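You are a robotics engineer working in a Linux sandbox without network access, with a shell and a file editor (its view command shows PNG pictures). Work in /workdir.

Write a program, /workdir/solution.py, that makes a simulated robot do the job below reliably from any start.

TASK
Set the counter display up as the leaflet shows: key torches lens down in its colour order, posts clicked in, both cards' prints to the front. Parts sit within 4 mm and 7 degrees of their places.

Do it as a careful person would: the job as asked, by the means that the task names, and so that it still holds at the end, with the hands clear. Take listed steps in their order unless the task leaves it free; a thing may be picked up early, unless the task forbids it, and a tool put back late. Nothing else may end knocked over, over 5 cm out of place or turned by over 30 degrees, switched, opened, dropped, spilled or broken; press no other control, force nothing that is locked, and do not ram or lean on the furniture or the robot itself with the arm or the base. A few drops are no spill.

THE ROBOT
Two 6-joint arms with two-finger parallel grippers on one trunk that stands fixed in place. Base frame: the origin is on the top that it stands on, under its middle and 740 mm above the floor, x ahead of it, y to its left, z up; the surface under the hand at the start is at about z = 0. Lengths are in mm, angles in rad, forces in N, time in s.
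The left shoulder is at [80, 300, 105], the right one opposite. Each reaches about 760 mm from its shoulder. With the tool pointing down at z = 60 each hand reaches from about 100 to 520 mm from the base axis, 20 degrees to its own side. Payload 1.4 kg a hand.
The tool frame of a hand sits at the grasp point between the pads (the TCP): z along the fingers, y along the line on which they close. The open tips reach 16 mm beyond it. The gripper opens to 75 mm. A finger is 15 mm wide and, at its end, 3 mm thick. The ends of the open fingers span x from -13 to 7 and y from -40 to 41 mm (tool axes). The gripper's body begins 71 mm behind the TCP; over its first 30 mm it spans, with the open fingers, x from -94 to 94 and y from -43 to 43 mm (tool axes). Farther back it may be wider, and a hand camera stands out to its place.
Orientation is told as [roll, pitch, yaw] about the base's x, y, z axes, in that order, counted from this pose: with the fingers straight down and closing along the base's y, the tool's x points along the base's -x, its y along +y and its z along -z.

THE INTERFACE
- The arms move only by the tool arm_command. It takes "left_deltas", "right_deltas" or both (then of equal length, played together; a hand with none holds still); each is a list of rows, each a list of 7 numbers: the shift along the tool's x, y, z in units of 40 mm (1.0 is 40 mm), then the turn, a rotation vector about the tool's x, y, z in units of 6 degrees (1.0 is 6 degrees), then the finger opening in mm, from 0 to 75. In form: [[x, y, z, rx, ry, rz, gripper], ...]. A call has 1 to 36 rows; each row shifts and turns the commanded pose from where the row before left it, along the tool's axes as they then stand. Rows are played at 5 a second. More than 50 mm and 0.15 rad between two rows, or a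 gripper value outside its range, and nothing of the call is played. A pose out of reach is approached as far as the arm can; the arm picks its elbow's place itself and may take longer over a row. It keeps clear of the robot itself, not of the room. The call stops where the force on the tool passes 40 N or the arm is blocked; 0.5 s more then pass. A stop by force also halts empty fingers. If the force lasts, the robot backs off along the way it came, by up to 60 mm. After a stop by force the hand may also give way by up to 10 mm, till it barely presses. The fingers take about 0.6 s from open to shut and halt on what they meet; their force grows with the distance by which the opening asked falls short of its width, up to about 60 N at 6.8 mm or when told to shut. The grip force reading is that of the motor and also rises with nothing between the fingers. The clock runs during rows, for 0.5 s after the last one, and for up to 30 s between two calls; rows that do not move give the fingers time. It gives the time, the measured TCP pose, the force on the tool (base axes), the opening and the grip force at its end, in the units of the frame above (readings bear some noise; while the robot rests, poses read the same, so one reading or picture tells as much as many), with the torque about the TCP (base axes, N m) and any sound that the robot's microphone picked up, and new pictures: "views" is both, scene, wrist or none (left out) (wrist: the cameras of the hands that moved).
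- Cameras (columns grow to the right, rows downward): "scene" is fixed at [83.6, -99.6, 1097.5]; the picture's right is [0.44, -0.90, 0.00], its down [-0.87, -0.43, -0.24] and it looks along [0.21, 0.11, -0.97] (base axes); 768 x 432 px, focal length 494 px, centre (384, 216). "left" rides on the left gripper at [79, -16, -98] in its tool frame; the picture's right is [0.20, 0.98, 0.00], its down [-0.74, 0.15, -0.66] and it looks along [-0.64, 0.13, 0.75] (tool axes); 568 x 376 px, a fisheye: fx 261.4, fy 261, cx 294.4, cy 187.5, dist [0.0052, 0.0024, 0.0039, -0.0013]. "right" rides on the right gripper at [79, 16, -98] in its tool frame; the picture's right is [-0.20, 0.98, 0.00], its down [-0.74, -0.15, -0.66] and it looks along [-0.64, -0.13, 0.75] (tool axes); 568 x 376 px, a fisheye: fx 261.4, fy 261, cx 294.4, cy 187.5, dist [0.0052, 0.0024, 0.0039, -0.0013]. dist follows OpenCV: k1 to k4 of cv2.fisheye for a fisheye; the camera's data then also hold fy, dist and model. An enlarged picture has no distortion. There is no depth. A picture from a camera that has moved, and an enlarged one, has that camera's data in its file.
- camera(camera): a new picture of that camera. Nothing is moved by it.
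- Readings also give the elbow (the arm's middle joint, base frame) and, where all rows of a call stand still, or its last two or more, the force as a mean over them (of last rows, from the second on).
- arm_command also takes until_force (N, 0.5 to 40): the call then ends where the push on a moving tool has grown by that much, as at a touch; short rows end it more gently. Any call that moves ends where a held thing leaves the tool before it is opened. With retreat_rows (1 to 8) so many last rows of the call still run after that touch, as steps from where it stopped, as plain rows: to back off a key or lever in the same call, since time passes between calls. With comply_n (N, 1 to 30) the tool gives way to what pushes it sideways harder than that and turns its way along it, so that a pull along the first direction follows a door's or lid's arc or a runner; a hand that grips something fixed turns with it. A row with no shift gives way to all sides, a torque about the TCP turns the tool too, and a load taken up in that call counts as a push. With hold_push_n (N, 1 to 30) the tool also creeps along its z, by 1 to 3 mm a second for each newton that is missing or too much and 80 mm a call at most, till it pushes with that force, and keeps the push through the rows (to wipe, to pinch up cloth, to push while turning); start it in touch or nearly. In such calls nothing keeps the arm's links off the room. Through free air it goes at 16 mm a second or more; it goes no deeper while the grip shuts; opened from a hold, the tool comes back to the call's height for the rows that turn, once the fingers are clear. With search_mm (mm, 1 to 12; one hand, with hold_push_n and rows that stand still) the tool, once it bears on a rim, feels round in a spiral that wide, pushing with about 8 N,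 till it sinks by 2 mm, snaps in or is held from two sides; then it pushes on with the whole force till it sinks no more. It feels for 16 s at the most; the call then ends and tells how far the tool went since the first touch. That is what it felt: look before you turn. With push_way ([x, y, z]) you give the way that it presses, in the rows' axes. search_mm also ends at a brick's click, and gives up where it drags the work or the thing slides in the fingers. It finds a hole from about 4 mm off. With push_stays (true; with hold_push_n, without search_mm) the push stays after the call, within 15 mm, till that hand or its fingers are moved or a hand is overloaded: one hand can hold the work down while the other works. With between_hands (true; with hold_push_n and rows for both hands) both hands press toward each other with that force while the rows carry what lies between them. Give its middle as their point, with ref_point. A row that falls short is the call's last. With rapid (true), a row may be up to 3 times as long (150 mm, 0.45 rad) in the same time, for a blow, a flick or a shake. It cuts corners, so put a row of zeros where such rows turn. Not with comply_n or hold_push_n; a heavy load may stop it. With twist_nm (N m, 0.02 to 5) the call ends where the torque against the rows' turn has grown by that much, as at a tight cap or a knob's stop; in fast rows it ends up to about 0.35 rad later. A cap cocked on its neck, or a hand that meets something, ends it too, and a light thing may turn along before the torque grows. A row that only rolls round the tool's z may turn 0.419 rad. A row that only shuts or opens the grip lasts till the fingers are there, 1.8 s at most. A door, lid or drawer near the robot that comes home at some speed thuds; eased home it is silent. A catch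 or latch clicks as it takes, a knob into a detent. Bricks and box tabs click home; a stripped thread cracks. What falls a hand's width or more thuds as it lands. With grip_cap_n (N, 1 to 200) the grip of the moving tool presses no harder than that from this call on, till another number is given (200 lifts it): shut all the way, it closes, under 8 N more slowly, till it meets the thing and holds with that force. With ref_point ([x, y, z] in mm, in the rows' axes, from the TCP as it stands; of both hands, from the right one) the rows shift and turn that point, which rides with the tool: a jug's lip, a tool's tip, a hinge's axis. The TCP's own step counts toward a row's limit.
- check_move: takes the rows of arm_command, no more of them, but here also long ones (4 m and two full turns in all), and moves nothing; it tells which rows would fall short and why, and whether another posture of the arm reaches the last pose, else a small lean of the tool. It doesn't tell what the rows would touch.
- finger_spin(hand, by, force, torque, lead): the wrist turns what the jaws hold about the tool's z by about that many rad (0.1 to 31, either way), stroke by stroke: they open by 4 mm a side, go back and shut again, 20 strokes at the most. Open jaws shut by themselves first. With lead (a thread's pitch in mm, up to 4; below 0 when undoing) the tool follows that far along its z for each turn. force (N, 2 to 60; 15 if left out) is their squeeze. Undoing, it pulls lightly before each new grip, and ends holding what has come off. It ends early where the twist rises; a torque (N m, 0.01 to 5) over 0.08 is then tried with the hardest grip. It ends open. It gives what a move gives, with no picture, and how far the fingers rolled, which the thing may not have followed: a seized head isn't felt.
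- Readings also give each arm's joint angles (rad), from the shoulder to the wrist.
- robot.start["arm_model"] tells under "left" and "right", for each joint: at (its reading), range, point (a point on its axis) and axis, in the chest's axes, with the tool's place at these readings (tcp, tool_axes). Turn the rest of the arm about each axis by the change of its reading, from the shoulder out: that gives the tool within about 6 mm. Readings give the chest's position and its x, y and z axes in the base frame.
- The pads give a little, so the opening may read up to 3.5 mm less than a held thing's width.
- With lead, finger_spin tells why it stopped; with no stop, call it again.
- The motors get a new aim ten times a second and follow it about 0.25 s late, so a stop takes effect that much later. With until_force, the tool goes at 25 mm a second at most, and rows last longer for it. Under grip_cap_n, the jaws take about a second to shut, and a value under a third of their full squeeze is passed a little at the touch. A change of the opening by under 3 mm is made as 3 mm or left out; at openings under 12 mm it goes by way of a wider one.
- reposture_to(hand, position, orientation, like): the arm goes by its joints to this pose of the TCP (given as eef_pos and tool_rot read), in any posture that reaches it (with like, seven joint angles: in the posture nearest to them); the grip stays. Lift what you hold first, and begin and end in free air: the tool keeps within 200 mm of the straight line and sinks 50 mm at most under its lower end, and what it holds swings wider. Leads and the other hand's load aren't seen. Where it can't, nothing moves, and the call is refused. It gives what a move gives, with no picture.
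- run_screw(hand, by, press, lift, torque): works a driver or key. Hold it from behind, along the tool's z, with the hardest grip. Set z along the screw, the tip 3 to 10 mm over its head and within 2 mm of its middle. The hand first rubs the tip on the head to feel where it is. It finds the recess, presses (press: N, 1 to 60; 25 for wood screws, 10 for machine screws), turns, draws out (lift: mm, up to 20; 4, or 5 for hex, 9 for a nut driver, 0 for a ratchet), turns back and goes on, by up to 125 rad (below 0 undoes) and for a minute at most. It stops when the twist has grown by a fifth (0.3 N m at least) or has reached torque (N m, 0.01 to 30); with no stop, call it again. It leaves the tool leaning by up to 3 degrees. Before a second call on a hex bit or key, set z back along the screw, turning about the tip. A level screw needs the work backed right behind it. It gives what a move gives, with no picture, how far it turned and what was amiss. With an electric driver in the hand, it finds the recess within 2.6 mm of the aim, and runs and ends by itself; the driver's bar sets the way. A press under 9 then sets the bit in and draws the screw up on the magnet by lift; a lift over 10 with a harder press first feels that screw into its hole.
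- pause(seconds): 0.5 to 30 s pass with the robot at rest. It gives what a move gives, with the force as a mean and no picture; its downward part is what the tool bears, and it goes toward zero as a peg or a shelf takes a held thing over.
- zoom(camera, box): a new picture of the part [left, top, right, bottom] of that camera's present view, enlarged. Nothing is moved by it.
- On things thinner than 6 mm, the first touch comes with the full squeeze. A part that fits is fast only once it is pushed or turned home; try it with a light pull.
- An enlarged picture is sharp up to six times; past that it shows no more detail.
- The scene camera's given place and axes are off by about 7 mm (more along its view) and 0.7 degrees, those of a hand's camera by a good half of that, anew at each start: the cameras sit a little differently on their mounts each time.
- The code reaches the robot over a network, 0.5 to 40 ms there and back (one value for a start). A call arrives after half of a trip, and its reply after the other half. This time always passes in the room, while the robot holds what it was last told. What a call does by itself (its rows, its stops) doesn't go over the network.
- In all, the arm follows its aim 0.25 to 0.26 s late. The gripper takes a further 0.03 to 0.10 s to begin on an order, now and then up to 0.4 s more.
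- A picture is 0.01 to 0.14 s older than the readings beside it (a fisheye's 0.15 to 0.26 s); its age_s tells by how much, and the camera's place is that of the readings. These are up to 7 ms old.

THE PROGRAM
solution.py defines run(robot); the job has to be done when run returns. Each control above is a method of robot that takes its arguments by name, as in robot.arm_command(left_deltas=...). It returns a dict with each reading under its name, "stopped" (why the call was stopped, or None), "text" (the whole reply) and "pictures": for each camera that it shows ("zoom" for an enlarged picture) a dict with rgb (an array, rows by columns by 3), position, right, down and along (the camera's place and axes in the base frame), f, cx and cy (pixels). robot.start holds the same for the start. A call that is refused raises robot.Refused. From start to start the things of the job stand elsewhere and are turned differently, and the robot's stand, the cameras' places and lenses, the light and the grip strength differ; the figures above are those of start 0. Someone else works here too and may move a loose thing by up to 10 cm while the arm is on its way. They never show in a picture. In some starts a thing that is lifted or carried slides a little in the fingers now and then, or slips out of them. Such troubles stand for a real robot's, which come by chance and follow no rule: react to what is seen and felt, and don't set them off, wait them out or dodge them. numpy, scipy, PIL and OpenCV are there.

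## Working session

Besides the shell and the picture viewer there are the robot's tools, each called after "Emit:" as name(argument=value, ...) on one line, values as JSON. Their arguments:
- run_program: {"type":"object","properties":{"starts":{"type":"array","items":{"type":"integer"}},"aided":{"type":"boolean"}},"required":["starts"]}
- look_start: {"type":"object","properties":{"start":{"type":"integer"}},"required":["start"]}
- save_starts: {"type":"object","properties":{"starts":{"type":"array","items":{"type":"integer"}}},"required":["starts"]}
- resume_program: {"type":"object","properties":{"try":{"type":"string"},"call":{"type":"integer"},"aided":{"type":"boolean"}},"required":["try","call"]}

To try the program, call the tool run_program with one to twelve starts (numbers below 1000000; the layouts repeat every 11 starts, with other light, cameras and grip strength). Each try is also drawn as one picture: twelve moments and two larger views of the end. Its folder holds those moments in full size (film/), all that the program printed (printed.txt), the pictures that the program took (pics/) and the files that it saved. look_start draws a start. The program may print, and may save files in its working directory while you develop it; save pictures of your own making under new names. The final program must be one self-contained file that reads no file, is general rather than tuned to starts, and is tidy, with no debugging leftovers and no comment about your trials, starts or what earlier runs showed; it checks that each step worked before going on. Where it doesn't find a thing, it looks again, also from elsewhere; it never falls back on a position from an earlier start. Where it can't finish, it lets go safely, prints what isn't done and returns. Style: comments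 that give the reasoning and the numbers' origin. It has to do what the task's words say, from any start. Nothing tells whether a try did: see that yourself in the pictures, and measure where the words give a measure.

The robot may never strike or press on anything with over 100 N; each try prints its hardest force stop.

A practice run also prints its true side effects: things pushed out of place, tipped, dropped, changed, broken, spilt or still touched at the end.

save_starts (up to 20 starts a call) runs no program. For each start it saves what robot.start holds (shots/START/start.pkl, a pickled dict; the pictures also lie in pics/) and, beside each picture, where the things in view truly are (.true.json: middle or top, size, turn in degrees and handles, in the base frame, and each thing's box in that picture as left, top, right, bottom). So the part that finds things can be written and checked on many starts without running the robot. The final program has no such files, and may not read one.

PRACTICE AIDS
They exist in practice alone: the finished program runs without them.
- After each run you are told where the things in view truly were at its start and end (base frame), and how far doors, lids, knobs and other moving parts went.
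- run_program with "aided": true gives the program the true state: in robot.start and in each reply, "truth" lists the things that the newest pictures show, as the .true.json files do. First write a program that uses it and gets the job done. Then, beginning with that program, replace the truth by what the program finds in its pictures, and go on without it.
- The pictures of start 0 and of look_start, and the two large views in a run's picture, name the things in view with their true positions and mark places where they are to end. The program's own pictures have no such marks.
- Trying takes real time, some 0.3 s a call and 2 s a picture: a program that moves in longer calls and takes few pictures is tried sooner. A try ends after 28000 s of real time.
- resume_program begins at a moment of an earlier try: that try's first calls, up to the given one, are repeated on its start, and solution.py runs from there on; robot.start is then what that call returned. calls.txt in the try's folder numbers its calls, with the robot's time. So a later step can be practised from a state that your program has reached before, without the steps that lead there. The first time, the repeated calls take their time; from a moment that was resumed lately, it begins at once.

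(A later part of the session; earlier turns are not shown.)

```bash
cd /workdir && ls -la . src dev tmp | head -100 && wc -l src/*.py
```

```text
.:
total 164
drwxr-xr-x 10 agent agent   4096 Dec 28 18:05 .
drwxr-xr-x 22 root  root    4096 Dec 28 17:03 ..
drwxr-xr-x  3 agent agent   4096 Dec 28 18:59 dev
drwxr-xr-x  3 agent agent   4096 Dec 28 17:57 old
drwxr-xr-x  2 agent agent   4096 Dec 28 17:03 pics
drwxr-xr-x 19 agent agent   4096 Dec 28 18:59 runs
drwxr-xr-x 13 agent agent   4096 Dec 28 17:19 shots
-rw-r--r--  1 agent agent 120603 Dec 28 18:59 solution.py
drwxr-xr-x  2 agent agent   4096 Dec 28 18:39 src
drwxr-xr-x  3 agent agent   4096 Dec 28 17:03 start0
drwxr-xr-x  4 agent agent   4096 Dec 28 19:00 tmp

dev:
total 15668
drwxr-xr-x  3 agent agent    4096 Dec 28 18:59 .
drwxr-xr-x 10 agent agent    4096 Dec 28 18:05 ..
drwxr-xr-x  2 agent agent    4096 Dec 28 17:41 __pycache__
-rw-r--r--  1 agent agent     272 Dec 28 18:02 build.py
-rw-r--r--  1 agent agent     398 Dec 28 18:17 ed.py
-rw-r--r--  1 agent agent   32370 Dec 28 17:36 err0.pkl
-rw-r--r--  1 agent agent    4982 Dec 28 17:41 ex.py
-rw-r--r--  1 agent agent    1490 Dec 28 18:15 fake.py
-rw-r--r--  1 agent agent    1532 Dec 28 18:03 h1.py
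-rw-r--r--  1 agent agent    4307 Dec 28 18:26 hooks.py
-rw-r--r--  1 agent agent    1235 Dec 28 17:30 id1.py
-rw-r--r--  1 agent agent    1645 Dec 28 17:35 id2.py
-rw-r--r--  1 agent agent    1135 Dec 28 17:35 id3.py
-rw-r--r--  1 agent agent    2125 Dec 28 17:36 id4.py
-rw-r--r--  1 agent agent    1722 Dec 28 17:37 id5.py
-rw-r--r--  1 agent agent    1811 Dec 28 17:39 id6.py
-rw-r--r--  1 agent agent     988 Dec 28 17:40 id7.py
-rw-r--r--  1 agent agent    2362 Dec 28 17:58 id8.py
-rw-r--r--  1 agent agent     936 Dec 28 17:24 k0.py
-rw-r--r--  1 agent agent    1661 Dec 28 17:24 kin.py
-rw-r--r--  1 agent agent  114390 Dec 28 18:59 lib.py
-rw-r--r--  1 agent agent  118699 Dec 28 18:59 libh.py
-rw-r--r--  1 agent agent 2947038 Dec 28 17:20 m0.png
-rw-r--r--  1 agent agent 2666739 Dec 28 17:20 m1.png
-rw-r--r--  1 agent agent     386 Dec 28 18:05 mk.py
-rw-r--r--  1 agent agent     615 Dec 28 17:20 montage.py
-rw-r--r--  1 agent agent   11121 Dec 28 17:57 par.py
-rw-r--r--  1 agent agent     829 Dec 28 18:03 r2.py
-rw-r--r--  1 agent agent     976 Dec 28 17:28 rect.py
-rw-r--r--  1 agent agent    1603 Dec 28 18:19 snap.py
-rw-r--r--  1 agent agent     776 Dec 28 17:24 tile.py
-rw-r--r--  1 agent agent    1240 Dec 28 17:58 torch-17.pkl
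-rw-r--r--  1 agent agent    1191 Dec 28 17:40 torch.pkl
-rw-r--r--  1 agent agent    1240 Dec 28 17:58 torch17.pkl
-rw-r--r--  1 agent agent 1882812 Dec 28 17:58 v-17.png
-rw-r--r--  1 agent agent  134431 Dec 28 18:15 v.jpg
-rw-r--r--  1 agent agent 1972967 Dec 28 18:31 v.png
-rw-r--r--  1 agent agent 4126221 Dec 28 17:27 v1.png
-rw-r--r--  1 agent agent 1882815 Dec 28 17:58 v17.png
-rw-r--r--  1 agent agent    1607 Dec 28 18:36 world.py
-rw-r--r--  1 agent agent    1902 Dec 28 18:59 x_all.py
-rw-r--r--  1 agent agent    1657 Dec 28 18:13 x_self.py
-rw-r--r--  1 agent agent     221 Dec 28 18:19 x_survey.py

src:
total 144
drwxr-xr-x  2 agent agent  4096 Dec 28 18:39 .
drwxr-xr-x 10 agent agent  4096 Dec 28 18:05 ..
-rw-r--r--  1 agent agent  6066 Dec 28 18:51 a_geom.py
-rw-r--r--  1 agent agent  4076 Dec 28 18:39 b_belief.py
-rw-r--r--  1 agent agent  9948 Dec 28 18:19 c_arm.py
-rw-r--r--  1 agent agent 14412 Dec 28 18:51 d_parts.py
-rw-r--r--  1 agent agent 15247 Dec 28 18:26 e_fit.py
-rw-r--r--  1 agent agent  8795 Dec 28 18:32 f_find.py
-rw-r--r--  1 agent agent 11242 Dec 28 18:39 g_hand.py
-rw-r--r--  1 agent agent 13027 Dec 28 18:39 h_cell.py
-rw-r--r--  1 agent agent  9481 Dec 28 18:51 i_plan.py
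-rw-r--r--  1 agent agent 13466 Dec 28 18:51 j_skill.py
-rw-r--r--  1 agent agent  8610 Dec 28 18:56 k_job.py

tmp:
total 96
drwxr-xr-x  4 agent agent 4096 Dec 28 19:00 .
drwxr-xr-x 10 agent agent 4096 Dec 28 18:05 ..
-rw-r--r--  1 agent agent  427 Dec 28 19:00 a.txt
-rw-r--r--  1 agent agent  415 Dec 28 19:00 b.txt
-rw-r--r--  1 agent agent  479 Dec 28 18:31 col.py
-rw-r--r--  1 agent agent  751 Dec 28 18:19 det.py
-rw-r--r--  1 agent agent 3036 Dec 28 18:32 e1.py
-rw-r--r--  1 agent agent 2716 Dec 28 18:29 ev.py
-rw-r--r--  1 agent agent 5482 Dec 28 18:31 ev0.txt
-rw-r--r--  1 agent agent 4819 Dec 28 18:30 ev9.txt
-rw-r--r--  1 agent agent 1227 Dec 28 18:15 leaf.py
-rw-r--r--  1 agent agent  382 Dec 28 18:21 leaf2.py
-rw-r--r--  1 agent agent  306 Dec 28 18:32 lf.py
-rw-r--r--  1 agent agent  193 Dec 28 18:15 log.txt
drwxr-xr-x  2 agent agent 4096 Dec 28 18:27 look
-rw-r--r--  1 agent agent 1248 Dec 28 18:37 p1.py
-rw-r--r--  1 agent agent 1918 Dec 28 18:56 p2.py
-rw-r--r--  1 agent agent 1993 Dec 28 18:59 p3.py
-rw-r--r--  1 agent agent  681 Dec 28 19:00 p4.py
-rw-r--r--  1 agent agent 1462 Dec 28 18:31 rect.py
-rw-r--r--  1 agent agent 1641 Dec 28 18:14 self.py
   181 src/a_geom.py
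    99 src/b_belief.py
   187 src/c_arm.py
   239 src/d_parts.py
   274 src/e_fit.py
   148 src/f_find.py
   208 src/g_hand.py
   208 src/h_cell.py
   152 src/i_plan.py
   257 src/j_skill.py
   143 src/k_job.py
  2096 total
```

```bash
cd /workdir && cat src/a_geom.py src/b_belief.py src/c_arm.py
```

```text
import itertools

import cv2
import numpy as np
from scipy import ndimage
from scipy.linalg import block_diag
from scipy.sparse.csgraph import dijkstra
from scipy.spatial import ConvexHull
from scipy.spatial.transform import Rotation

# ----------------------------------------------------------------------------
# Poses (4 x 4 matrices; mm and rad) and solids
# ----------------------------------------------------------------------------
DEG = np.pi / 180
X, Y, Z = np.eye(3)
inv = np.linalg.inv
norm = np.linalg.norm


class Trouble(Exception):
    """A step did not work out; the message tells what was seen or felt."""


class NoWay(Trouble):
    """No free and reachable motion was found; nothing has moved."""


def shift(x=0.0, y=0.0, z=0.0):
    T = np.eye(4)
    T[:3, 3] = x, y, z
    return T


def turn(x=0.0, y=0.0, z=0.0):
    """Rotation by the vector (x, y, z)."""
    T = np.eye(4)
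    T[:3, :3] = cv2.Rodrigues(np.array([x, y, z], float))[0]
    return T


def spin(axis, angle):
    """Rotations about axis 0, 1 or 2, for an array of angles."""
    T = np.zeros(np.shape(angle) + (4, 4))
    i, j = (axis + 1) % 3, (axis + 2) % 3
    T[..., axis, axis] = T[..., 3, 3] = 1
    T[..., i, i] = T[..., j, j] = np.cos(angle)
    T[..., j, i] = np.sin(angle)
    T[..., i, j] = -T[..., j, i]
    return T


def moved(T, by):
    """The poses T, shifted in the room's axes."""
    T = T + np.zeros(np.shape(by)[:-1] + (1, 1))
    T[..., :3, 3] += by
    return T


def on_table(x, y, yaw):
    return moved(spin(2, yaw), np.stack([x, y, 0 * x], -1))


def yaw_of(T):
    return np.arctan2(T[..., 1, 0], T[..., 0, 0])


def from_vector(d):
    T = turn(*d[3:])
    T[:3, 3] = d[:3]
    return T


def to_vector(T):
    return np.r_[T[:3, 3], Rotation.from_matrix(T[:3, :3]).as_rotvec()]


def from_axes(y, z, at):
    """The poses with these y and z axes and origins."""
    y, z, at = np.broadcast_arrays(y, z, at)
    T = np.zeros(y.shape[:-1] + (4, 4))
    T[..., :3, :] = np.stack([np.cross(y, z), y, z, at], -1)
    T[..., 3, 3] = 1
    return T


def between(A, B, t):
    """The pose a part t of the way from A to B, on a straight line."""
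    return A @ from_vector(t * to_vector(inv(A) @ B))


def apart(A, B):
    """Distance and angle between two poses."""
    d = to_vector(inv(A) @ B)
    return norm(d[:3]), norm(d[3:])


def apply(T, points):
    points = np.asarray(points, float)
    return points @ np.swapaxes(T[..., :3, :3], -1, -2) + (T[..., :3, 3] if points.ndim == 1 else T[..., None, :3, 3])


def unit(v):
    return v / np.maximum(norm(v, axis=-1, keepdims=True), 1e-12)


def twist_map(T):
    """Takes a small step in a frame's own axes to a twist in the room's."""
    R, (x, y, z) = T[:3, :3], T[:3, 3]
    M = np.zeros((6, 6))
    M[:3, :3] = M[3:, 3:] = R
    M[:3, 3:] = np.array([[0, -z, y], [z, 0, -x], [-y, x, 0]]) @ R
    return M


def box(xs, ys, zs):
    return np.array(list(itertools.product(xs, ys, zs)), float)


class Piece:
    """A convex solid of one colour: its planes, and its edges with their two faces."""

    def __init__(self, corners, colour):
        self.corners, self.colour = np.array(corners, float), colour
        hull = ConvexHull(self.corners)
        eq = hull.equations
        self.planes = eq[np.unique(eq.round(4) + 0.0, axis=0, return_index=True)[1]]
        a, k = np.nonzero((hull.neighbors > np.arange(len(eq))[:, None])
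                          & ((eq[:, None, :3] * eq[hull.neighbors, :3]).sum(2) < 0.99999))
        self.edges = np.c_[hull.simplices[a, (k + 1) % 3], hull.simplices[a, (k + 2) % 3]]
        self.faces = np.stack([eq[a], eq[hull.neighbors[a, k]]], 1)


class Shape:
    """What a camera sees of a thing: a union of convex pieces. A smooth one shows only its outline."""

    def __init__(self, pieces, smooth=False):
        self.pieces, self.smooth = pieces, smooth
        self.corners = np.vstack([p.corners for p in pieces])
        self.first = np.cumsum([0] + [len(p.corners) for p in pieces])[:-1]
        self.edges = np.vstack([p.edges + k for p, k in zip(pieces, self.first)])
        self.faces = np.vstack([p.faces for p in pieces])
        self.box = box(*zip(self.corners.min(0), self.corners.max(0)))
        self.centre = self.box.mean(0)


def block(xs, ys, zs, radius=0.0):
    """What a hand may bump into: a box with rounded upright edges, as (pose, half sizes and radius)."""
    spans = np.array([xs, ys, zs], float)
    return shift(*spans.mean(1)), np.r_[np.abs(spans[:, 1] - spans[:, 0]) / 2, radius]


def placed(T, blocks):
    return [(T @ pose, size) for pose, size in blocks]


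class Obstacles:
    """Distances from balls to a set of blocks and to the table."""

    def __init__(self, blocks, floor=0.0):
        self.to_block = inv(np.array([b[0] for b in blocks])).astype(np.float32)
        self.size = np.array([b[1] for b in blocks], np.float32)
        self.floor = floor

    def distances(self, points, which=slice(None)):
        T, size = self.to_block[which], self.size[which].T[:, :, None]
        local = np.abs(T[:, :3, :3] @ points.T.astype(np.float32) + T[:, :3, 3:])
        x, y = local[:, 0] - size[0] + size[3], local[:, 1] - size[1] + size[3]
        side = np.hypot(np.maximum(x, 0), np.maximum(y, 0)) + np.minimum(np.maximum(x, y), 0) - size[3]
        end = local[:, 2] - size[2]
        return np.hypot(np.maximum(side, 0), np.maximum(end, 0)) + np.minimum(np.maximum(side, end), 0)

    def clearance(self, centres, radii, far=40.0):
        """For each set of balls (sets x balls x 3): the least gap, up to far."""
        gap = np.minimum((centres[..., 2] - radii).min(1) - self.floor, far)
        middle = centres.mean(1)
        extent = (norm(centres - middle[:, None], axis=2) + radii).max(1)
        near = self.distances(middle) - extent < far
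        for k in np.flatnonzero(near.any(1)):
            d = self.distances(centres[near[k]].reshape(-1, 3), slice(k, k + 1)).reshape(-1, centres.shape[1])
            gap[near[k]] = np.minimum(gap[near[k]], (d - radii).min(1))
        return gap
# ----------------------------------------------------------------------------
# What is believed: one Kalman filter over all poses and calibrations
# ----------------------------------------------------------------------------
class Belief:
    """The errors of all poses, with their joint covariance.

    The hands lie some degrees from where they are read, and the parts' lead-ins are under 2 mm wide. In one
    filter every look at a part also calibrates the arm that looks, and a held part and its seat that show in
    the same picture are known to each other much better than either is known in the room."""

    def __init__(self):
        self.x, self.P = np.zeros(0), np.zeros((0, 0))

    def add(self, sigma):
        first = len(self.x)
        self.x = np.r_[self.x, np.zeros(len(sigma))]
        self.P = block_diag(self.P, np.diag(np.square(sigma)))
        return slice(first, len(self.x))

    def fade(self, part, keep, covariance):
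        """Keeps a share of what is known of some errors; the rest is drawn anew with that covariance."""
        self.x[part] *= keep
        self.P[part] *= keep
        self.P[:, part] *= keep
        self.P[part, part] += (1 - keep ** 2) * covariance


def spread(xy, z, lean, yaw):
    """Standard deviations of a pose, from mm and degrees."""
    return np.array([xy, xy, z, lean * DEG, lean * DEG, yaw * DEG])


# How far a thing may have gone unseen: on the table, in a seat, and in the fingers (the tool's axes).
NUDGED = spread(4, 0.02, 0.02, 4)
LIFTED = spread(0.7, 3, 1.5, 1)
SLID = np.array([3, 0.5, 3, 1.5 * DEG, 5 * DEG, 1.5 * DEG])


class Frame:
    """An uncertain pose that may ride on a parent's."""

    def __init__(self, belief, home, sigma, parent=None):
        self.belief, self.home, self.parent = belief, home, parent
        self.part, self.found = belief.add(sigma), True

    @property
    def local(self):
        return self.home @ from_vector(self.belief.x[self.part])

    @property
    def pose(self):
        return self.local if self.parent is None else self.parent.pose @ self.local

    def twists(self):
        """How the pose moves with each of the belief's errors (6 x errors, in the room's axes)."""
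        A = np.zeros((6, len(self.belief.x))) if self.parent is None else self.parent.twists()
        A[:, self.part] = twist_map(self.pose)
        return A

    def rides_on(self, other):
        return self is other or (self.parent is not None and self.parent.rides_on(other))

    @property
    def known(self):
        return self.found and (self.parent is None or self.parent.known)


class Thing(Frame):
    """A loose part of some kind. Its slack is how far it may have gone unseen from where it is believed."""

    def __init__(self, belief, kind):
        super().__init__(belief, np.eye(4), np.ones(6))
        self.kind, self.shape, self.name = kind, kind.shape, kind.name
        self.found, self.slack, self.seat = False, np.eye(6), None

    @property
    def centre(self):
        return apply(self.pose, self.shape.centre)

    def covariance(self, sigma, about=None):
        """Deviations along and about a frame (else the room's axes at the thing's middle), as a covariance."""
        B = twist_map(inv(self.pose) @ (shift(*self.centre) if about is None else about)) * sigma
        return B @ B.T

    def put(self, pose, sigma, slack, parent=None, about=None):
        """Forgets where the thing was; from now on it is at this pose, on the table or on a parent."""
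        self.parent, self.home = parent, pose if parent is None else inv(parent.pose) @ pose
        self.found, self.seat = True, None
        self.belief.fade(self.part, 0.0, np.zeros((6, 6)))
        self.belief.P[self.part, self.part] = self.covariance(sigma, about)
        self.slack = self.covariance(slack, about)

    @property
    def stack(self):
        """The thing and all that it stands on, the lowest first."""
        return (self.parent.stack if isinstance(self.parent, Thing) else []) + [self]

    def blocks(self):
        return placed(self.pose, self.kind.blocks)
# ----------------------------------------------------------------------------
# The arm and the hand as a model
# ----------------------------------------------------------------------------
# From robot.start["arm_model"]: each joint's offset from the one before, its axis and its zero.
JOINTS = [((0, 0, 0), 2, 0), ((20, 0, 105), 1, 0), ((0, 0, 264), 1, -np.pi / 2),
          ((245, 0, 60), 1, -np.pi / 2), ((0, 0, -74), 0, 0), ((0, 0, 0), 2, 0)]
POINTING_DOWN = np.diag([-1.0, 1, -1, 1])
FLANGE = shift(-44, 0, -166.3) @ POINTING_DOWN
# The joints' ranges, narrowed where the arm would swing behind the robot, fold up or stretch out straight.
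LOWEST = np.array([-1.9, -1.2, 0.65, -1.535, -1.535, -2.059])
HIGHEST = np.array([1.9, 2.059, 2.95, 1.535, 1.535, 2.059])

# A finger, measured in the hand cameras' pictures. At each z of the tool: its back and front x, and its inner
# and outer face, counted from half the opening.
FINGER = np.array([[15.7, -4.8, 6.6, 0.0, 2.5], [-11.5, -27.5, 7.0, 0.4, 7.0], [-35.0, -47.6, 7.2, 1.8, 16.2],
                   [-52.2, -72.6, 7.0, 3.6, 24.6], [-60.7, -82.0, 7.0, 3.7, 24.7]])
TIP = FINGER[0, 0]
FINGER_BACK = np.array([-0.34, 0, -0.94])  # along the wedge's middle
PALM = ((-94, 5), (-45, 45), (-100, -62))
HAND_ENDS = np.array([(x, s * y, z, r) for s in (1, -1) for x, y, z, r in (
    (0, 38, TIP, 0), (85, 8, -105, 29), (-94, 45, -62, 0), (5, 45, -62, 0), (-76, 27, -83, 20))])
# Balls (x, y, z, radius) round the links, in the frames of joints 2 to 4; sizes from the scene pictures.
LINK_BALLS = {1: [(0, 0, z, 45) for z in (60, 110, 160, 210)] + [(0, 0, 264, 55)],
              2: [(45, 0, 45, 50)] + [(x, 0, 60, 40) for x in (100, 150, 200)],
              3: [(0, 0, 0, 48), (40, 0, -35, 38), (45, 0, -74, 38), (0, 0, -74, 38)]}


def joint_frames(q):
    """The frames of the six joints and of the tool over the arm's foot, for an array of postures."""
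    frames, T = [], np.eye(4)
    for i, (offset, axis, zero) in enumerate(JOINTS):
        T = T @ shift(*offset) @ spin(axis, q[..., i] + zero)
        frames.append(T)
    return frames + [T @ FLANGE]


def joint_angles(T):
    """The postures, elbow up, that put the tool at the poses T over the arm's foot; NaN out of reach."""
    wrist = T @ inv(FLANGE)
    x, y, z = np.moveaxis(wrist[..., :3, 3], -1, 0)
    q1 = np.arctan2(y, x)
    M = spin(2, -q1) @ wrist
    pitch = np.arctan2(M[..., 0, 2], M[..., 2, 2])
    r, h = np.hypot(x, y) + 74 * np.sin(pitch) - 20, z + 74 * np.cos(pitch) - 105
    upper, fore, d = 264, np.hypot(245, 60), np.hypot(r, h)
    with np.errstate(invalid="ignore"):
        q2 = np.arctan2(r, h) - np.arccos((upper ** 2 + d ** 2 - fore ** 2) / (2 * upper * d))
        q3 = np.pi - np.arccos((upper ** 2 + fore ** 2 - d ** 2) / (2 * upper * fore)) + np.arctan2(60, 245)
    return np.stack([q1, q2, q3, pitch - q2 - q3 + np.pi, np.arcsin(np.clip(-M[..., 1, 2], -1, 1)),
                     np.arctan2(M[..., 1, 0], M[..., 1, 1])], -1)


def leeway(q):
    """How far each posture is from a joint's end or from folding the hand into the arm (rad); negative beyond."""
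    postures = np.reshape(q, (-1, 6))
    spare = np.nan_to_num(np.minimum(postures - LOWEST, HIGHEST - postures).min(1), nan=-1.0)
    near = spare > -0.05
    frames = joint_frames(postures[near])
    # By check_move, the robot keeps its hand this far from the axes of its first link and of its upper arm.
    for T, length, radius in ((frames[0], 100, 82), (frames[1], 264, 54)):
        p = apply(inv(T) @ frames[6], HAND_ENDS[:, :3])
        p[..., 2] -= p[..., 2].clip(0, length)
        spare[near] = np.minimum(spare[near], (norm(p, axis=2) - HAND_ENDS[:, 3] - radius).min(1) / 200)
    return spare.reshape(np.shape(q)[:-1])


def finger_points(levels, pitch):
    """Points on both faces of the finger that lies toward +y, with the jaws shut."""
    points = []
    for z in levels:
        back, front, inner, outer = (np.interp(-z, -FINGER[:, 0], FINGER[:, k]) for k in range(1, 5))
        points.append(box(np.linspace(back, front, 2 + int((front - back) / pitch)), (inner, outer), [z]))
    return np.vstack(points)


class Arm(Frame):
    """The true pose of a hand's tool, as it follows from the joints' readings and the belief."""

    FINE = finger_points((TIP, 12, 8, 3, -3, -11.5, -20, -28, -35, -44, -52.2, -60.7), 8)
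    COARSE = finger_points((TIP, 2, -11.5, -35, -52.2), 30)
    # Found by watching one part from many postures: the gears' play, and how the joints yield per metre of
    # level lever to the hand's weight. Whatever else the model lacks also goes into the play.
    PLAY = np.array([0.1, 0.05, 0.06, 0.15, 0.2, 0.4]) * DEG
    SAG = np.array([0, 0.011, 0.014, 0.075, 0.11, 0])

    def __init__(self, belief, side, foot):
        super().__init__(belief, foot, spread(8, 3, 0.8, 0.3))
        self.side = side
        self.zeros = belief.add(np.array([1, 1, 1, 3, 3, 3]) * DEG)
        self.sag = belief.add(0.6 * self.SAG + 1e-4)
        self.play = belief.add(self.PLAY)
        self.q, self.levers, self.opening = np.zeros(6), np.zeros(6), 75.0
        self.camera = self.held = None
        self.cached = (None, None)

    def read(self, reading):
        """Takes the tool's pose as the motors tell it."""
        q = joint_angles(inv(self.home) @ reading)
        travel = np.abs(q - self.q).max()
        self.belief.fade(self.play, np.exp(-travel / 0.4 - min(travel / 0.05, 1) * 0.15), np.diag(self.PLAY ** 2))
        self.q, self.levers = q, self.levers_at(q)

    @staticmethod
    def levers_at(q):
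        frames = joint_frames(q)
        weight = apply(frames[6], (-44, 0, -100))
        return np.stack([np.cross(T[..., :3, joint[1]], T[..., :3, 3] - weight)[..., 2]
                         for T, joint in zip(frames, JOINTS)], -1) / 1000

    def errors(self, levers):
        x = self.belief.x
        return x[self.zeros] + x[self.play] + (self.SAG + x[self.sag]) * levers

    def frames_at(self, q):
        foot = self.local
        return [foot @ T for T in joint_frames(q + self.errors(self.levers_at(q)))]

    def frames(self):
        q = self.q + self.errors(self.levers)
        key = q.tobytes() + self.belief.x[self.part].tobytes()
        if key != self.cached[0]:
            self.cached = (key, self.local @ np.array(joint_frames(q)))
        return self.cached[1]

    @property
    def pose(self):
        return self.frames()[6]

    def twists(self):
        A = np.zeros((6, len(self.belief.x)))
        A[:, self.part] = twist_map(self.local)
        joints = np.array([twist_map(T)[:, 3 + joint[1]] for T, joint in zip(self.frames(), JOINTS)]).T
        A[:, self.zeros] = A[:, self.play] = joints
        A[:, self.sag] = joints * self.levers
        return A

    def posture(self, poses):
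        """The readings at which the tool truly has these poses."""
        q = joint_angles(inv(self.local) @ poses)
        return q - self.errors(self.levers_at(q))

    def reading(self, q):
        return self.home @ joint_frames(q)[6]

    def hand_balls(self, opening, fine=False, load=()):
        """Centres (in the tool's frame, for each opening) and radii of balls round the hand and its load."""
        finger, eye = self.FINE if fine else self.COARSE, apply(self.camera.local, (0, 0, -10))
        balls = [(*p, 0) for p in np.vstack([finger, finger * [1, -1, 1]])]
        balls += [(*p, 3) for p in box((-94, -60, -28, 5), (-45, 0, 45), [-62])]
        balls += [(*p, 23) for p in box((-76, -44, -13), (-27, 0, 27), [-83])] + [(-44, 0, -125, 39), (*eye, 24)]
        balls += [(*(eye * t + np.array([-15, 0, -120]) * (1 - t)), 16) for t in (0.25, 0.5, 0.75)]
        balls = np.array(balls + [(*p, 0) for p in load], float)
        sides = np.r_[np.repeat([0.5, -0.5], len(finger)), np.zeros(len(balls) - 2 * len(finger))]
        return balls[:, :3] + np.multiply.outer(opening, sides)[..., None] * Y, balls[:, 3]

    def hand_clearance(self, tools, obstacles, opening, fine=False):
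        centres, radii = self.hand_balls(opening, fine)
        return obstacles.clearance(apply(tools, centres), radii)

    def clearance(self, q, obstacles, opening, fine=False, load=()):
        """The least gap to the obstacles for each posture; load holds points of a held thing."""
        frames = self.frames_at(q)
        centres, radii = self.hand_balls(opening, fine, load)
        links = np.concatenate([apply(frames[k], np.array(balls)[:, :3]) for k, balls in LINK_BALLS.items()], 1)
        return np.minimum(obstacles.clearance(apply(frames[6], centres), radii),
                          obstacles.clearance(links, np.array([ball[3] for balls in LINK_BALLS.values() for ball in balls])))

    def hand_blocks(self, opening):
        """The hand as an obstacle, in the tool's frame. A finger's wedge is a stack of thin blocks."""
        blocks = [block(*PALM), block((-78, -10), (-34, 34), (-166, -100), 34)]
        levels = (TIP, 9, 2, -5, -12, -20, -28, -36, -48, -62)
        for end, root in zip(levels, levels[1:]):
            points = finger_points((end, root), 100) + [0, opening / 2, 0]
            xs, ys, zs = np.array([points.min(0), points.max(0)]).T
            blocks += [block(xs, side * ys, zs) for side in (1, -1)]
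        eye = self.camera.local
        return blocks + placed(eye, [block((-14, 14), (-14, 14), (-26, 3))]) + [
            block((-15, eye[0, 3]), sorted((eye[1, 3] * 1.5, -eye[1, 3] / 2)), (-128, -102))]

    def blocks(self, q=None, opening=None):
        """The whole arm as an obstacle."""
        frames = self.frames() if q is None else self.frames_at(q)
        blocks = placed(frames[6], self.hand_blocks(self.opening if opening is None else opening))
        for k, balls in LINK_BALLS.items():
            blocks += placed(frames[k], [block((x - r, x + r), (y - r, y + r), (z - 0.8 * r, z + 0.8 * r), r)
                                         for x, y, z, r in balls])
        return blocks
```

```bash
cd /workdir && cat src/d_parts.py
```

```text
# ----------------------------------------------------------------------------
# The parts. All sizes were measured by fitting these shapes to close pictures. Each has its origin in the
# middle of its underside, x to the right and y to the back as it stands in the display.
# ----------------------------------------------------------------------------
COLOURS = {"table": (135, 155, 168), "navy": (70, 76, 100), "black": (62, 62, 60), "white": (215, 212, 200),
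           "grey": (135, 135, 133), "red": (200, 55, 50), "yellow": (220, 178, 45), "green": (70, 170, 80),
           "purple": (150, 95, 190), "blue": (45, 75, 150), "print": (175, 172, 160)}
TORCH_COLOURS = ("red", "yellow", "green", "purple")
HALF_TURN = turn(z=np.pi)
BASE_TOP, RACK_TOP, POST_LENGTH, GROOVE_FOOT, CUP_DEPTH = 9.8, 6.0, 155.0, 92.0, 15.0
CAP_DEPTH = 12.0
CUPS = (-72, -24, 24, 72)
LEAFLET_LEAN = turn(x=-31.2 * DEG)
LEAFLET_DISCS = apply(LEAFLET_LEAN, [(x, 0, z) for z in (55.1, 31.3) for x in (66, 89.2, 112.4, 135.2)])


def plate(hx, hy, radius, top, y=0.0):
    arc = radius * np.array([(np.cos(a) - 1, np.sin(a) - 1) for a in np.linspace(0, np.pi / 2, 5)]) + [hx, hy]
    return [(sx * u, y + sy * v, z) for u, v in arc for sx, sy, z in box((1, -1), (1, -1), (0, top))]


def wall(thickness, foot, top, lead):
    """The section of a wall round a seat, from the inside out, with its chamfered lead-in."""
    return [(0, foot), (thickness, foot), (thickness, top), (lead, top), (0, top - 1.15 * lead)]


def collar(x, y, hx, hy, section):
    """Four walls round a seat with the inner half sizes hx and hy."""
    outer = section[1][0]
    return ([[(x + e * (hx + outer), y + s * (hy + u), z) for u, z in section for e in (1, -1)] for s in (1, -1)]
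            + [[(x + s * (hx + u), y + e * hy, z) for u, z in section for e in (1, -1)] for s in (1, -1)])


def cup(x, foot, sides=20):
    # The polygon is a little wider than the circle, so that it has the same mean radius.
    angles, wider = np.linspace(0, 2 * np.pi, sides + 1), 1 + (np.pi / sides) ** 2 / 3
    return [[(x + wider * (13.63 + u) * np.cos(a), wider * (13.63 + u) * np.sin(a), z)
             for u, z in wall(3.37, foot, foot + CUP_DEPTH, 1.6) for a in pair] for pair in zip(angles, angles[1:])]


def oval(hx, front, back, z, power=2.0, sides=20):
    """A level section; a power over 2 makes it squarer than an ellipse."""
    angles = np.arange(sides) * 2 * np.pi / sides
    c, s = np.cos(angles), np.sin(angles)
    r = (np.abs(c) ** power + np.abs(s) ** power) ** (-1 / power)
    return np.c_[hx * r * c, (back + front) / 2 + (back - front) / 2 * r * s, np.full(sides, z)]


def painted(solids, colour):
    return [Piece(corners, colour) for corners in solids]


def outline_of(blocks, colour):
    """A rough shape from blocks."""
    return Shape([Piece(apply(T, np.array(plate(hx, hy, r, 2 * hz)) - [0, 0, hz]), colour) for T, (hx, hy, hz, r) in blocks])


def pinches(at, closing, approach, width, depth, leans, cost=0.0, room=8.0):
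    """Grasps (tool pose, width, opening, cost) that take a spot depth mm behind the fingertips.

    A positive lean tilts the hand toward its camera. The finger is a wedge whose middle runs 20 degrees off
    the tool's z, so a lean near that centres it on the spot and gives the camera its best view."""
    pad = shift(*(-FINGER_BACK * depth - (1, 0, TIP)))
    return [(from_axes(sign * np.array(closing), approach, np.array(at, float)) @ turn(y=-lean * DEG) @ pad,
             width, min(width + 2 * room, 75), cost + ((lean - 15) / (35 if lean > 15 else 25)) ** 2)
            for sign in (1, -1) for lean in leans]


def level(angle):
    return np.array([np.cos(angle * DEG), np.sin(angle * DEG), 0])


def lying(shape, *turns):
    """The poses in which a shape rests on the table after these turns."""
    return [moved(T, -Z * apply(T, shape.corners)[:, 2].min()) for T in turns]


class Kind:
    """One sort of part: how it looks, what room it takes, how it rests and how it may be taken."""

    def __init__(self, name, shape, blocks, rests=(np.eye(4),), grasps=(), squeeze=25, twins=(np.eye(4),), signs=None):
        self.name, self.shape, self.blocks, self.rests = name, shape, blocks, rests
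        self.grasps, self.squeeze, self.twins = list(grasps), squeeze, twins
        # It is sought by the colours in signs and by a rough shape. It most likely rests in the first way.
        self.oddness = [0.0] + [0.2 if T[2, 2] ** 2 > 0.9 else 0.1 for T in rests[1:]]
        self.yaws = (0, 360)
        colour = shape.pieces[0].colour
        self.signs = signs or (("white", "grey") if colour in ("white", "grey") else (colour,))
        self.sketch = shape if len(shape.pieces) < 12 else outline_of(blocks, colour)
        # Points along the blocks' edges, for the room that it needs while it is carried.
        points = []
        for T, size in blocks:
            for k in range(3):
                spans = [(-h, h) for h in size[:3]]
                spans[k] = np.linspace(-size[k], size[k], 2 + int(size[k] / 15))
                points.append(apply(T, box(*spans)))
        self.points = np.unique(np.vstack(points).round(3), axis=0)


LEANS = (-45, -30, -15, 0, 12, 24, 36, 48, 60)
ALL_LEANS = range(-60, 121, 15)
ON_SIDES = (turn(x=np.pi / 2), turn(x=-np.pi / 2))
BOTH_WAYS = (np.eye(4), HALF_TURN)


def base_kind():
    solids = [plate(116, 72, 6, BASE_TOP)] + collar(0, -63.2, 40.6, 2, wall(3.7, BASE_TOP, 19.6, 1.5))
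    blocks = [block((-116, 116), (-72, 72), (0, BASE_TOP), 6), block((-44.3, 44.3), (-68.9, -57.5), (0, 19.6))]
    for y in (20.9, -29.1):
        solids += collar(0, y, 96.65, 20.63, wall(3.2, BASE_TOP, 14.7, 1.2))
    for x in (-100, 100):
        solids += collar(x, 59.05, 9.2, 7.2, wall(3.6, BASE_TOP, 30, 1.5))
        blocks += [block((x - 12.8, x + 12.8), (48.2, 69.9), (0, 30)), block((0.966 * x, x), (-53, 44.7), (0, 14.7))]
    blocks += [block((-100, 100), ys, (0, 14.7)) for ys in ((-53, -49.7), (-8.5, 0.3), (41.5, 44.7))]
    # It is too wide for the hand; the two ribs between its pockets run over its centre of mass.
    grasps = pinches((0, -4.1, 13.4), Y, -Z, 8.8, 1.5, (0, 8, 16), room=9)
    return Kind("base", Shape(painted(solids, "navy")), blocks, grasps=grasps, squeeze=60)


def step_kind(name, height):
    deck = height - CUP_DEPTH
    shape = Shape(painted([box((-96, 96), (-20, 20), (0, deck))] + [p for x in CUPS for p in cup(x, deck)], "white"))
    blocks = [block((-96, 96), (-20, 20), (0, deck))] + [block((x - 17, x + 17), (-17, 17), (deck, height), 17) for x in CUPS]
    grasps = pinches((0, 0, max(deck - 10, 5)), Y, -Z, 40, 8 if deck > 15 else 1.5, LEANS, room=6)
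    for x, angle in itertools.product(CUPS[1:3], range(0, 180, 30)):
        grasps += pinches((x, 0, height - 5), level(angle), -Z, 34, 6, LEANS, 0.5 + deck / 30, room=4.5)
    for side in (Y, -Y):  # for a step that lies on its side
        grasps += pinches((0, 0, deck / 2) + 8 * side, Z, -side, deck, 8, LEANS, 2, room=6)
    grasps += pinches((0, 0, deck / 2), Y, Z, 40, 8, LEANS, 2, room=6)
    return Kind(name, shape, blocks, lying(shape, np.eye(4), *ON_SIDES, turn(x=np.pi)), grasps, 35, BOTH_WAYS)


def torch_kind(colour):
    """Its z runs from the lens to the tail, and its white crank lies toward -y."""
    head = [oval(r, -r, r, z) for r, z in ((12.7, 0), (12.45, 7), (12.05, 14), (10.4, 22))]
    body = [oval(*s, 2.3) for s in ((9.9, -10, 10.4, 22), (10, -13.5, 14.6, 26), (10.5, -14.5, 17, 31), (11, -15, 18.2, 38),
                                    (11, -15, 18.1, 45), (10.3, -14.6, 16.9, 51), (8.3, -12.2, 14.6, 56),
                                    (6.2, -7.9, 11.3, 59.5), (2.8, -1.8, 6.7, 62.4))]
    rim = oval(5.6, 22, 59, 0, 3)[:, :2]
    crank = [(x, -12.4, z) for x, z in rim] + [
        (0.82 * x, -17.7 + 2.6 * max(0, (z - 40.5) / 18.5) ** 2 - 0.024 * (z - 40.5), 40.5 + 0.95 * (z - 40.5)) for x, z in rim]
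    lens = np.vstack([oval(8.9, -8.9, 8.9, z) for z in (-0.05, 1)])
    shape = Shape(painted([np.vstack(head), np.vstack(body)], colour) + [Piece(crank, "white"), Piece(lens, "white")], True)
    blocks = [block((-12.6, 12.6), (-12.6, 12.6), (0, 23), 12.6), block((-11, 11), (-15, 18), (25, 56), 10),
              block((-7, 7), (-10, 13), (56, 62.5), 6), block((-5, 5), (-18, -12), (22, 50), 3), block((-4, 4), (-16.4, -12), (50, 59), 2)]
    # It lies on its head's rim and its body, rolled 15 degrees toward the crank.
    rests = [shift(z=12.6) @ turn(y=93 * DEG) @ turn(z=roll * DEG) for roll in (165, 15)] + [np.eye(4)]
    # The flats of the body are for setting it in; the head is for picking it up. Neither touches the crank or
    # the switch beside the neck.
    grasps = [(T, w, o, cost + 3 * (T[1, 0] > 0)) for T, w, o, cost in pinches((0, 0, 42), X, -Z, 22, 10, (0, 15, 25, 35, 50))]
    for angle in (-30, -15, 0, 15, 30, 150, 165, 180, 195, 210):
        grasps += pinches((0, 0, 8), level(angle + 90), -level(angle), 24.8, 7.5, LEANS)
    return Kind(colour + " torch", shape, blocks, rests, grasps, 20)


def post_kind():
    top = POST_LENGTH
    lips = [[(x * hx, s * y, z) for x in (1, -1) for hx, y, z in (
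        (9, 2.1, GROOVE_FOOT), (9, 7, GROOVE_FOOT), (9, 7, top - 3), (9, 2.1, top - 3), (8, 6, top), (8, 3.65, top))] for s in (1, -1)]
    web = [(x * hx, s * 2.1, z) for x in (1, -1) for s in (1, -1) for hx, z in ((3.1, GROOVE_FOOT), (3.1, top - 3.2), (1.55, top))]
    shape = Shape(painted([box((-9, 9), (-7, 7), (0, GROOVE_FOOT)), web] + lips, "white"))
    grasps = []
    for closing, across, width in ((X, Y, 18), (Y, X, 14)):
        grasps += pinches((0, 0, top - 16), closing, -Z, width, 10, LEANS + (75,))
        for side in (across, -across):
            grasps += pinches((0, 0, 85), closing, side, width, 3.5, LEANS, 2)
    return Kind("post", shape, [block((-9, 9), (-7, 7), (0, top))],
                lying(shape, np.eye(4), ON_SIDES[0], turn(y=np.pi / 2)), grasps, 40, BOTH_WAYS)


def card_kind(name, hx, height, prints):
    """A card with the patches of its print, (colour, corners), on the side toward -y."""
    face = [(s * x, z) for s in (1, -1) for x, z in ((hx - 2, 0), (hx, 2), (hx, height))]
    pieces = [Piece([(x, y, z) for x, z in face for y in (-1.5, 1.5)], "white")]
    pieces += [Piece([(x, y, z) for x, z in corners for y in (-1.52 - 0.01 * k, -1.4)], colour)
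               for k, (colour, corners) in enumerate(prints)]
    shape = Shape(pieces)
    depth = height / 10
    grasps = pinches((0, 0, height - depth), Y, -Z, 3, depth, range(-60, 61, 10), room=7)
    for side in (Y, -Y):  # for a card that lies flat
        grasps += pinches((0, 0, height / 2) + 0.3 * side, Z, -side, height, 0.5, (0,), 4, room=6)
    return Kind(name, shape, [block((-hx, hx), (-1.5, 1.5), (0, height))], lying(shape, *ON_SIDES), grasps, 20,
                signs=["white", "grey"] + [colour for colour, _ in prints])


def cap_kind():
    shape = Shape([Piece([(a * x, b * y, z) for a in (1, -1) for b in (1, -1)
                          for x, y, z in ((12, 10, 0), (12, 10, 12), (8.5, 6.5, 16))], "navy")])
    grasps = []
    for closing, width in ((X, 24), (Y, 20)):
        grasps += pinches((0, 0, 8), closing, -Z, width, 4, range(-45, 226, 15))
    rests = lying(shape, np.eye(4), ON_SIDES[0], turn(y=np.pi / 2), turn(x=np.pi))
    return Kind("cap", shape, [block((-12, 12), (-10, 10), (0, 16))], rests, grasps, 20, BOTH_WAYS)


def rack_kind():
    """The holder in which the posts and cards stand at first; its origin is under the price card."""
    solids, blocks = [plate(124, 44, 3, RACK_TOP, 26)], [block((-124, 124), (-18, 70), (0, RACK_TOP))]
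    grasps = []
    for x, y, hx, hy, top in ((-100, 0, 9.8, 7.8, 26), (100, 0, 9.8, 7.8, 26), (0, 0, 40.8, 2.1, 16), (0, 52, 97.2, 2.1, 20)):
        solids += collar(x, y, hx, hy, wall(3.2, RACK_TOP, top, 1.2))
        blocks.append(block((x - hx - 3.2, x + hx + 3.2), (y - hy - 3.2, y + hy + 3.2), (0, top)))
        if x:
            grasps += pinches((x, 0, 18), X, -Z, 26, 6, LEANS) + pinches((x, 0, 18), Y, -Z, 22, 6, LEANS)
    return Kind("rack", Shape(painted(solids, "grey")), blocks, grasps=grasps, squeeze=60)


def patch(xs, zs):
    return list(itertools.product(xs, zs))


def leaflet_kind():
    """A leaning board. Its panel "FROM ABOVE" is a dark frame round two pale strips, with a disc for each torch."""
    def sheet(xs, zs, layer, colour):
        return Piece(apply(LEAFLET_LEAN, box(xs, (-0.05 * layer, 1), zs)), colour)

    panel = [sheet((45.4, 155.7), (10.3, 78.8), 1, "navy")] + [sheet((55, 146), zs, 2, "print") for zs in ((22.5, 40), (46.5, 64))]
    kind = Kind("leaflet", Shape([sheet((-211.5, 211.5), (0, 300), 0, "white")] + panel),
                placed(LEAFLET_LEAN, [block((-214, 214), (-2, 150), (0, 303))]), signs=("navy", "black") + TORCH_COLOURS)
    kind.sketch = Shape([sheet((33, 168), (2, 86), 0, "white")] + panel)
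    kind.yaws = (-130, -49)  # it faces the robot
    return kind


BASE, RACK, POST, CAP, LEAFLET = base_kind(), rack_kind(), post_kind(), cap_kind(), leaflet_kind()
LOW_STEP, TALL_STEP = step_kind("low step", 23), step_kind("tall step", 47)
TORCHES = {colour: torch_kind(colour) for colour in TORCH_COLOURS}
HEADER = card_kind("header card", 96.5, 60, [("blue", patch((-96, 96), (0.6, 59.4))), ("white", oval(12, 16.7, 43.3, 0)[:, :2] - (77, 0)),
                                             ("white", patch((-70, -56.5), (21.5, 38.5))),
                                             ("yellow", patch([-56.5], (23.2, 36.8)) + patch([96], (1.5, 58.5)))])
PRICE = card_kind("price card", 40, 34, [("red", patch((-39.4, 39.4), (0.6, 33.2))), ("white", oval(24, 11.5, 30.8, 0, 6, 32)[:, :2])])
FINGER_SHAPES = [Shape(painted([finger_points(pair, 100) * [1, side, 1] for pair in zip(FINGER[:, 0], FINGER[1:, 0])], "black"))
                 for side in (1, -1)]
WRIST_SHAPE = outline_of([block(*PALM), block((-77, -11), (-33, 33), (-166, -100), 33)], "black")
CAMERA_SHAPES = {side: Shape(painted([box((68, 108), (y - 18, y + 18), (-132, -92)),
                                      np.vstack([box([75], (y - 9, y + 9), (-128, -108)), box([-15], (-9, 9), (-135, -110))])], "black"))
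                 for side, y in (("left", -16), ("right", 16))}
LINK_SHAPES = {k: Shape([Piece(np.vstack([box(*[(v - 0.9 * r, v + 0.9 * r) for v in ball]) for *ball, r in balls]), "black")])
               for k, balls in LINK_BALLS.items()}
```

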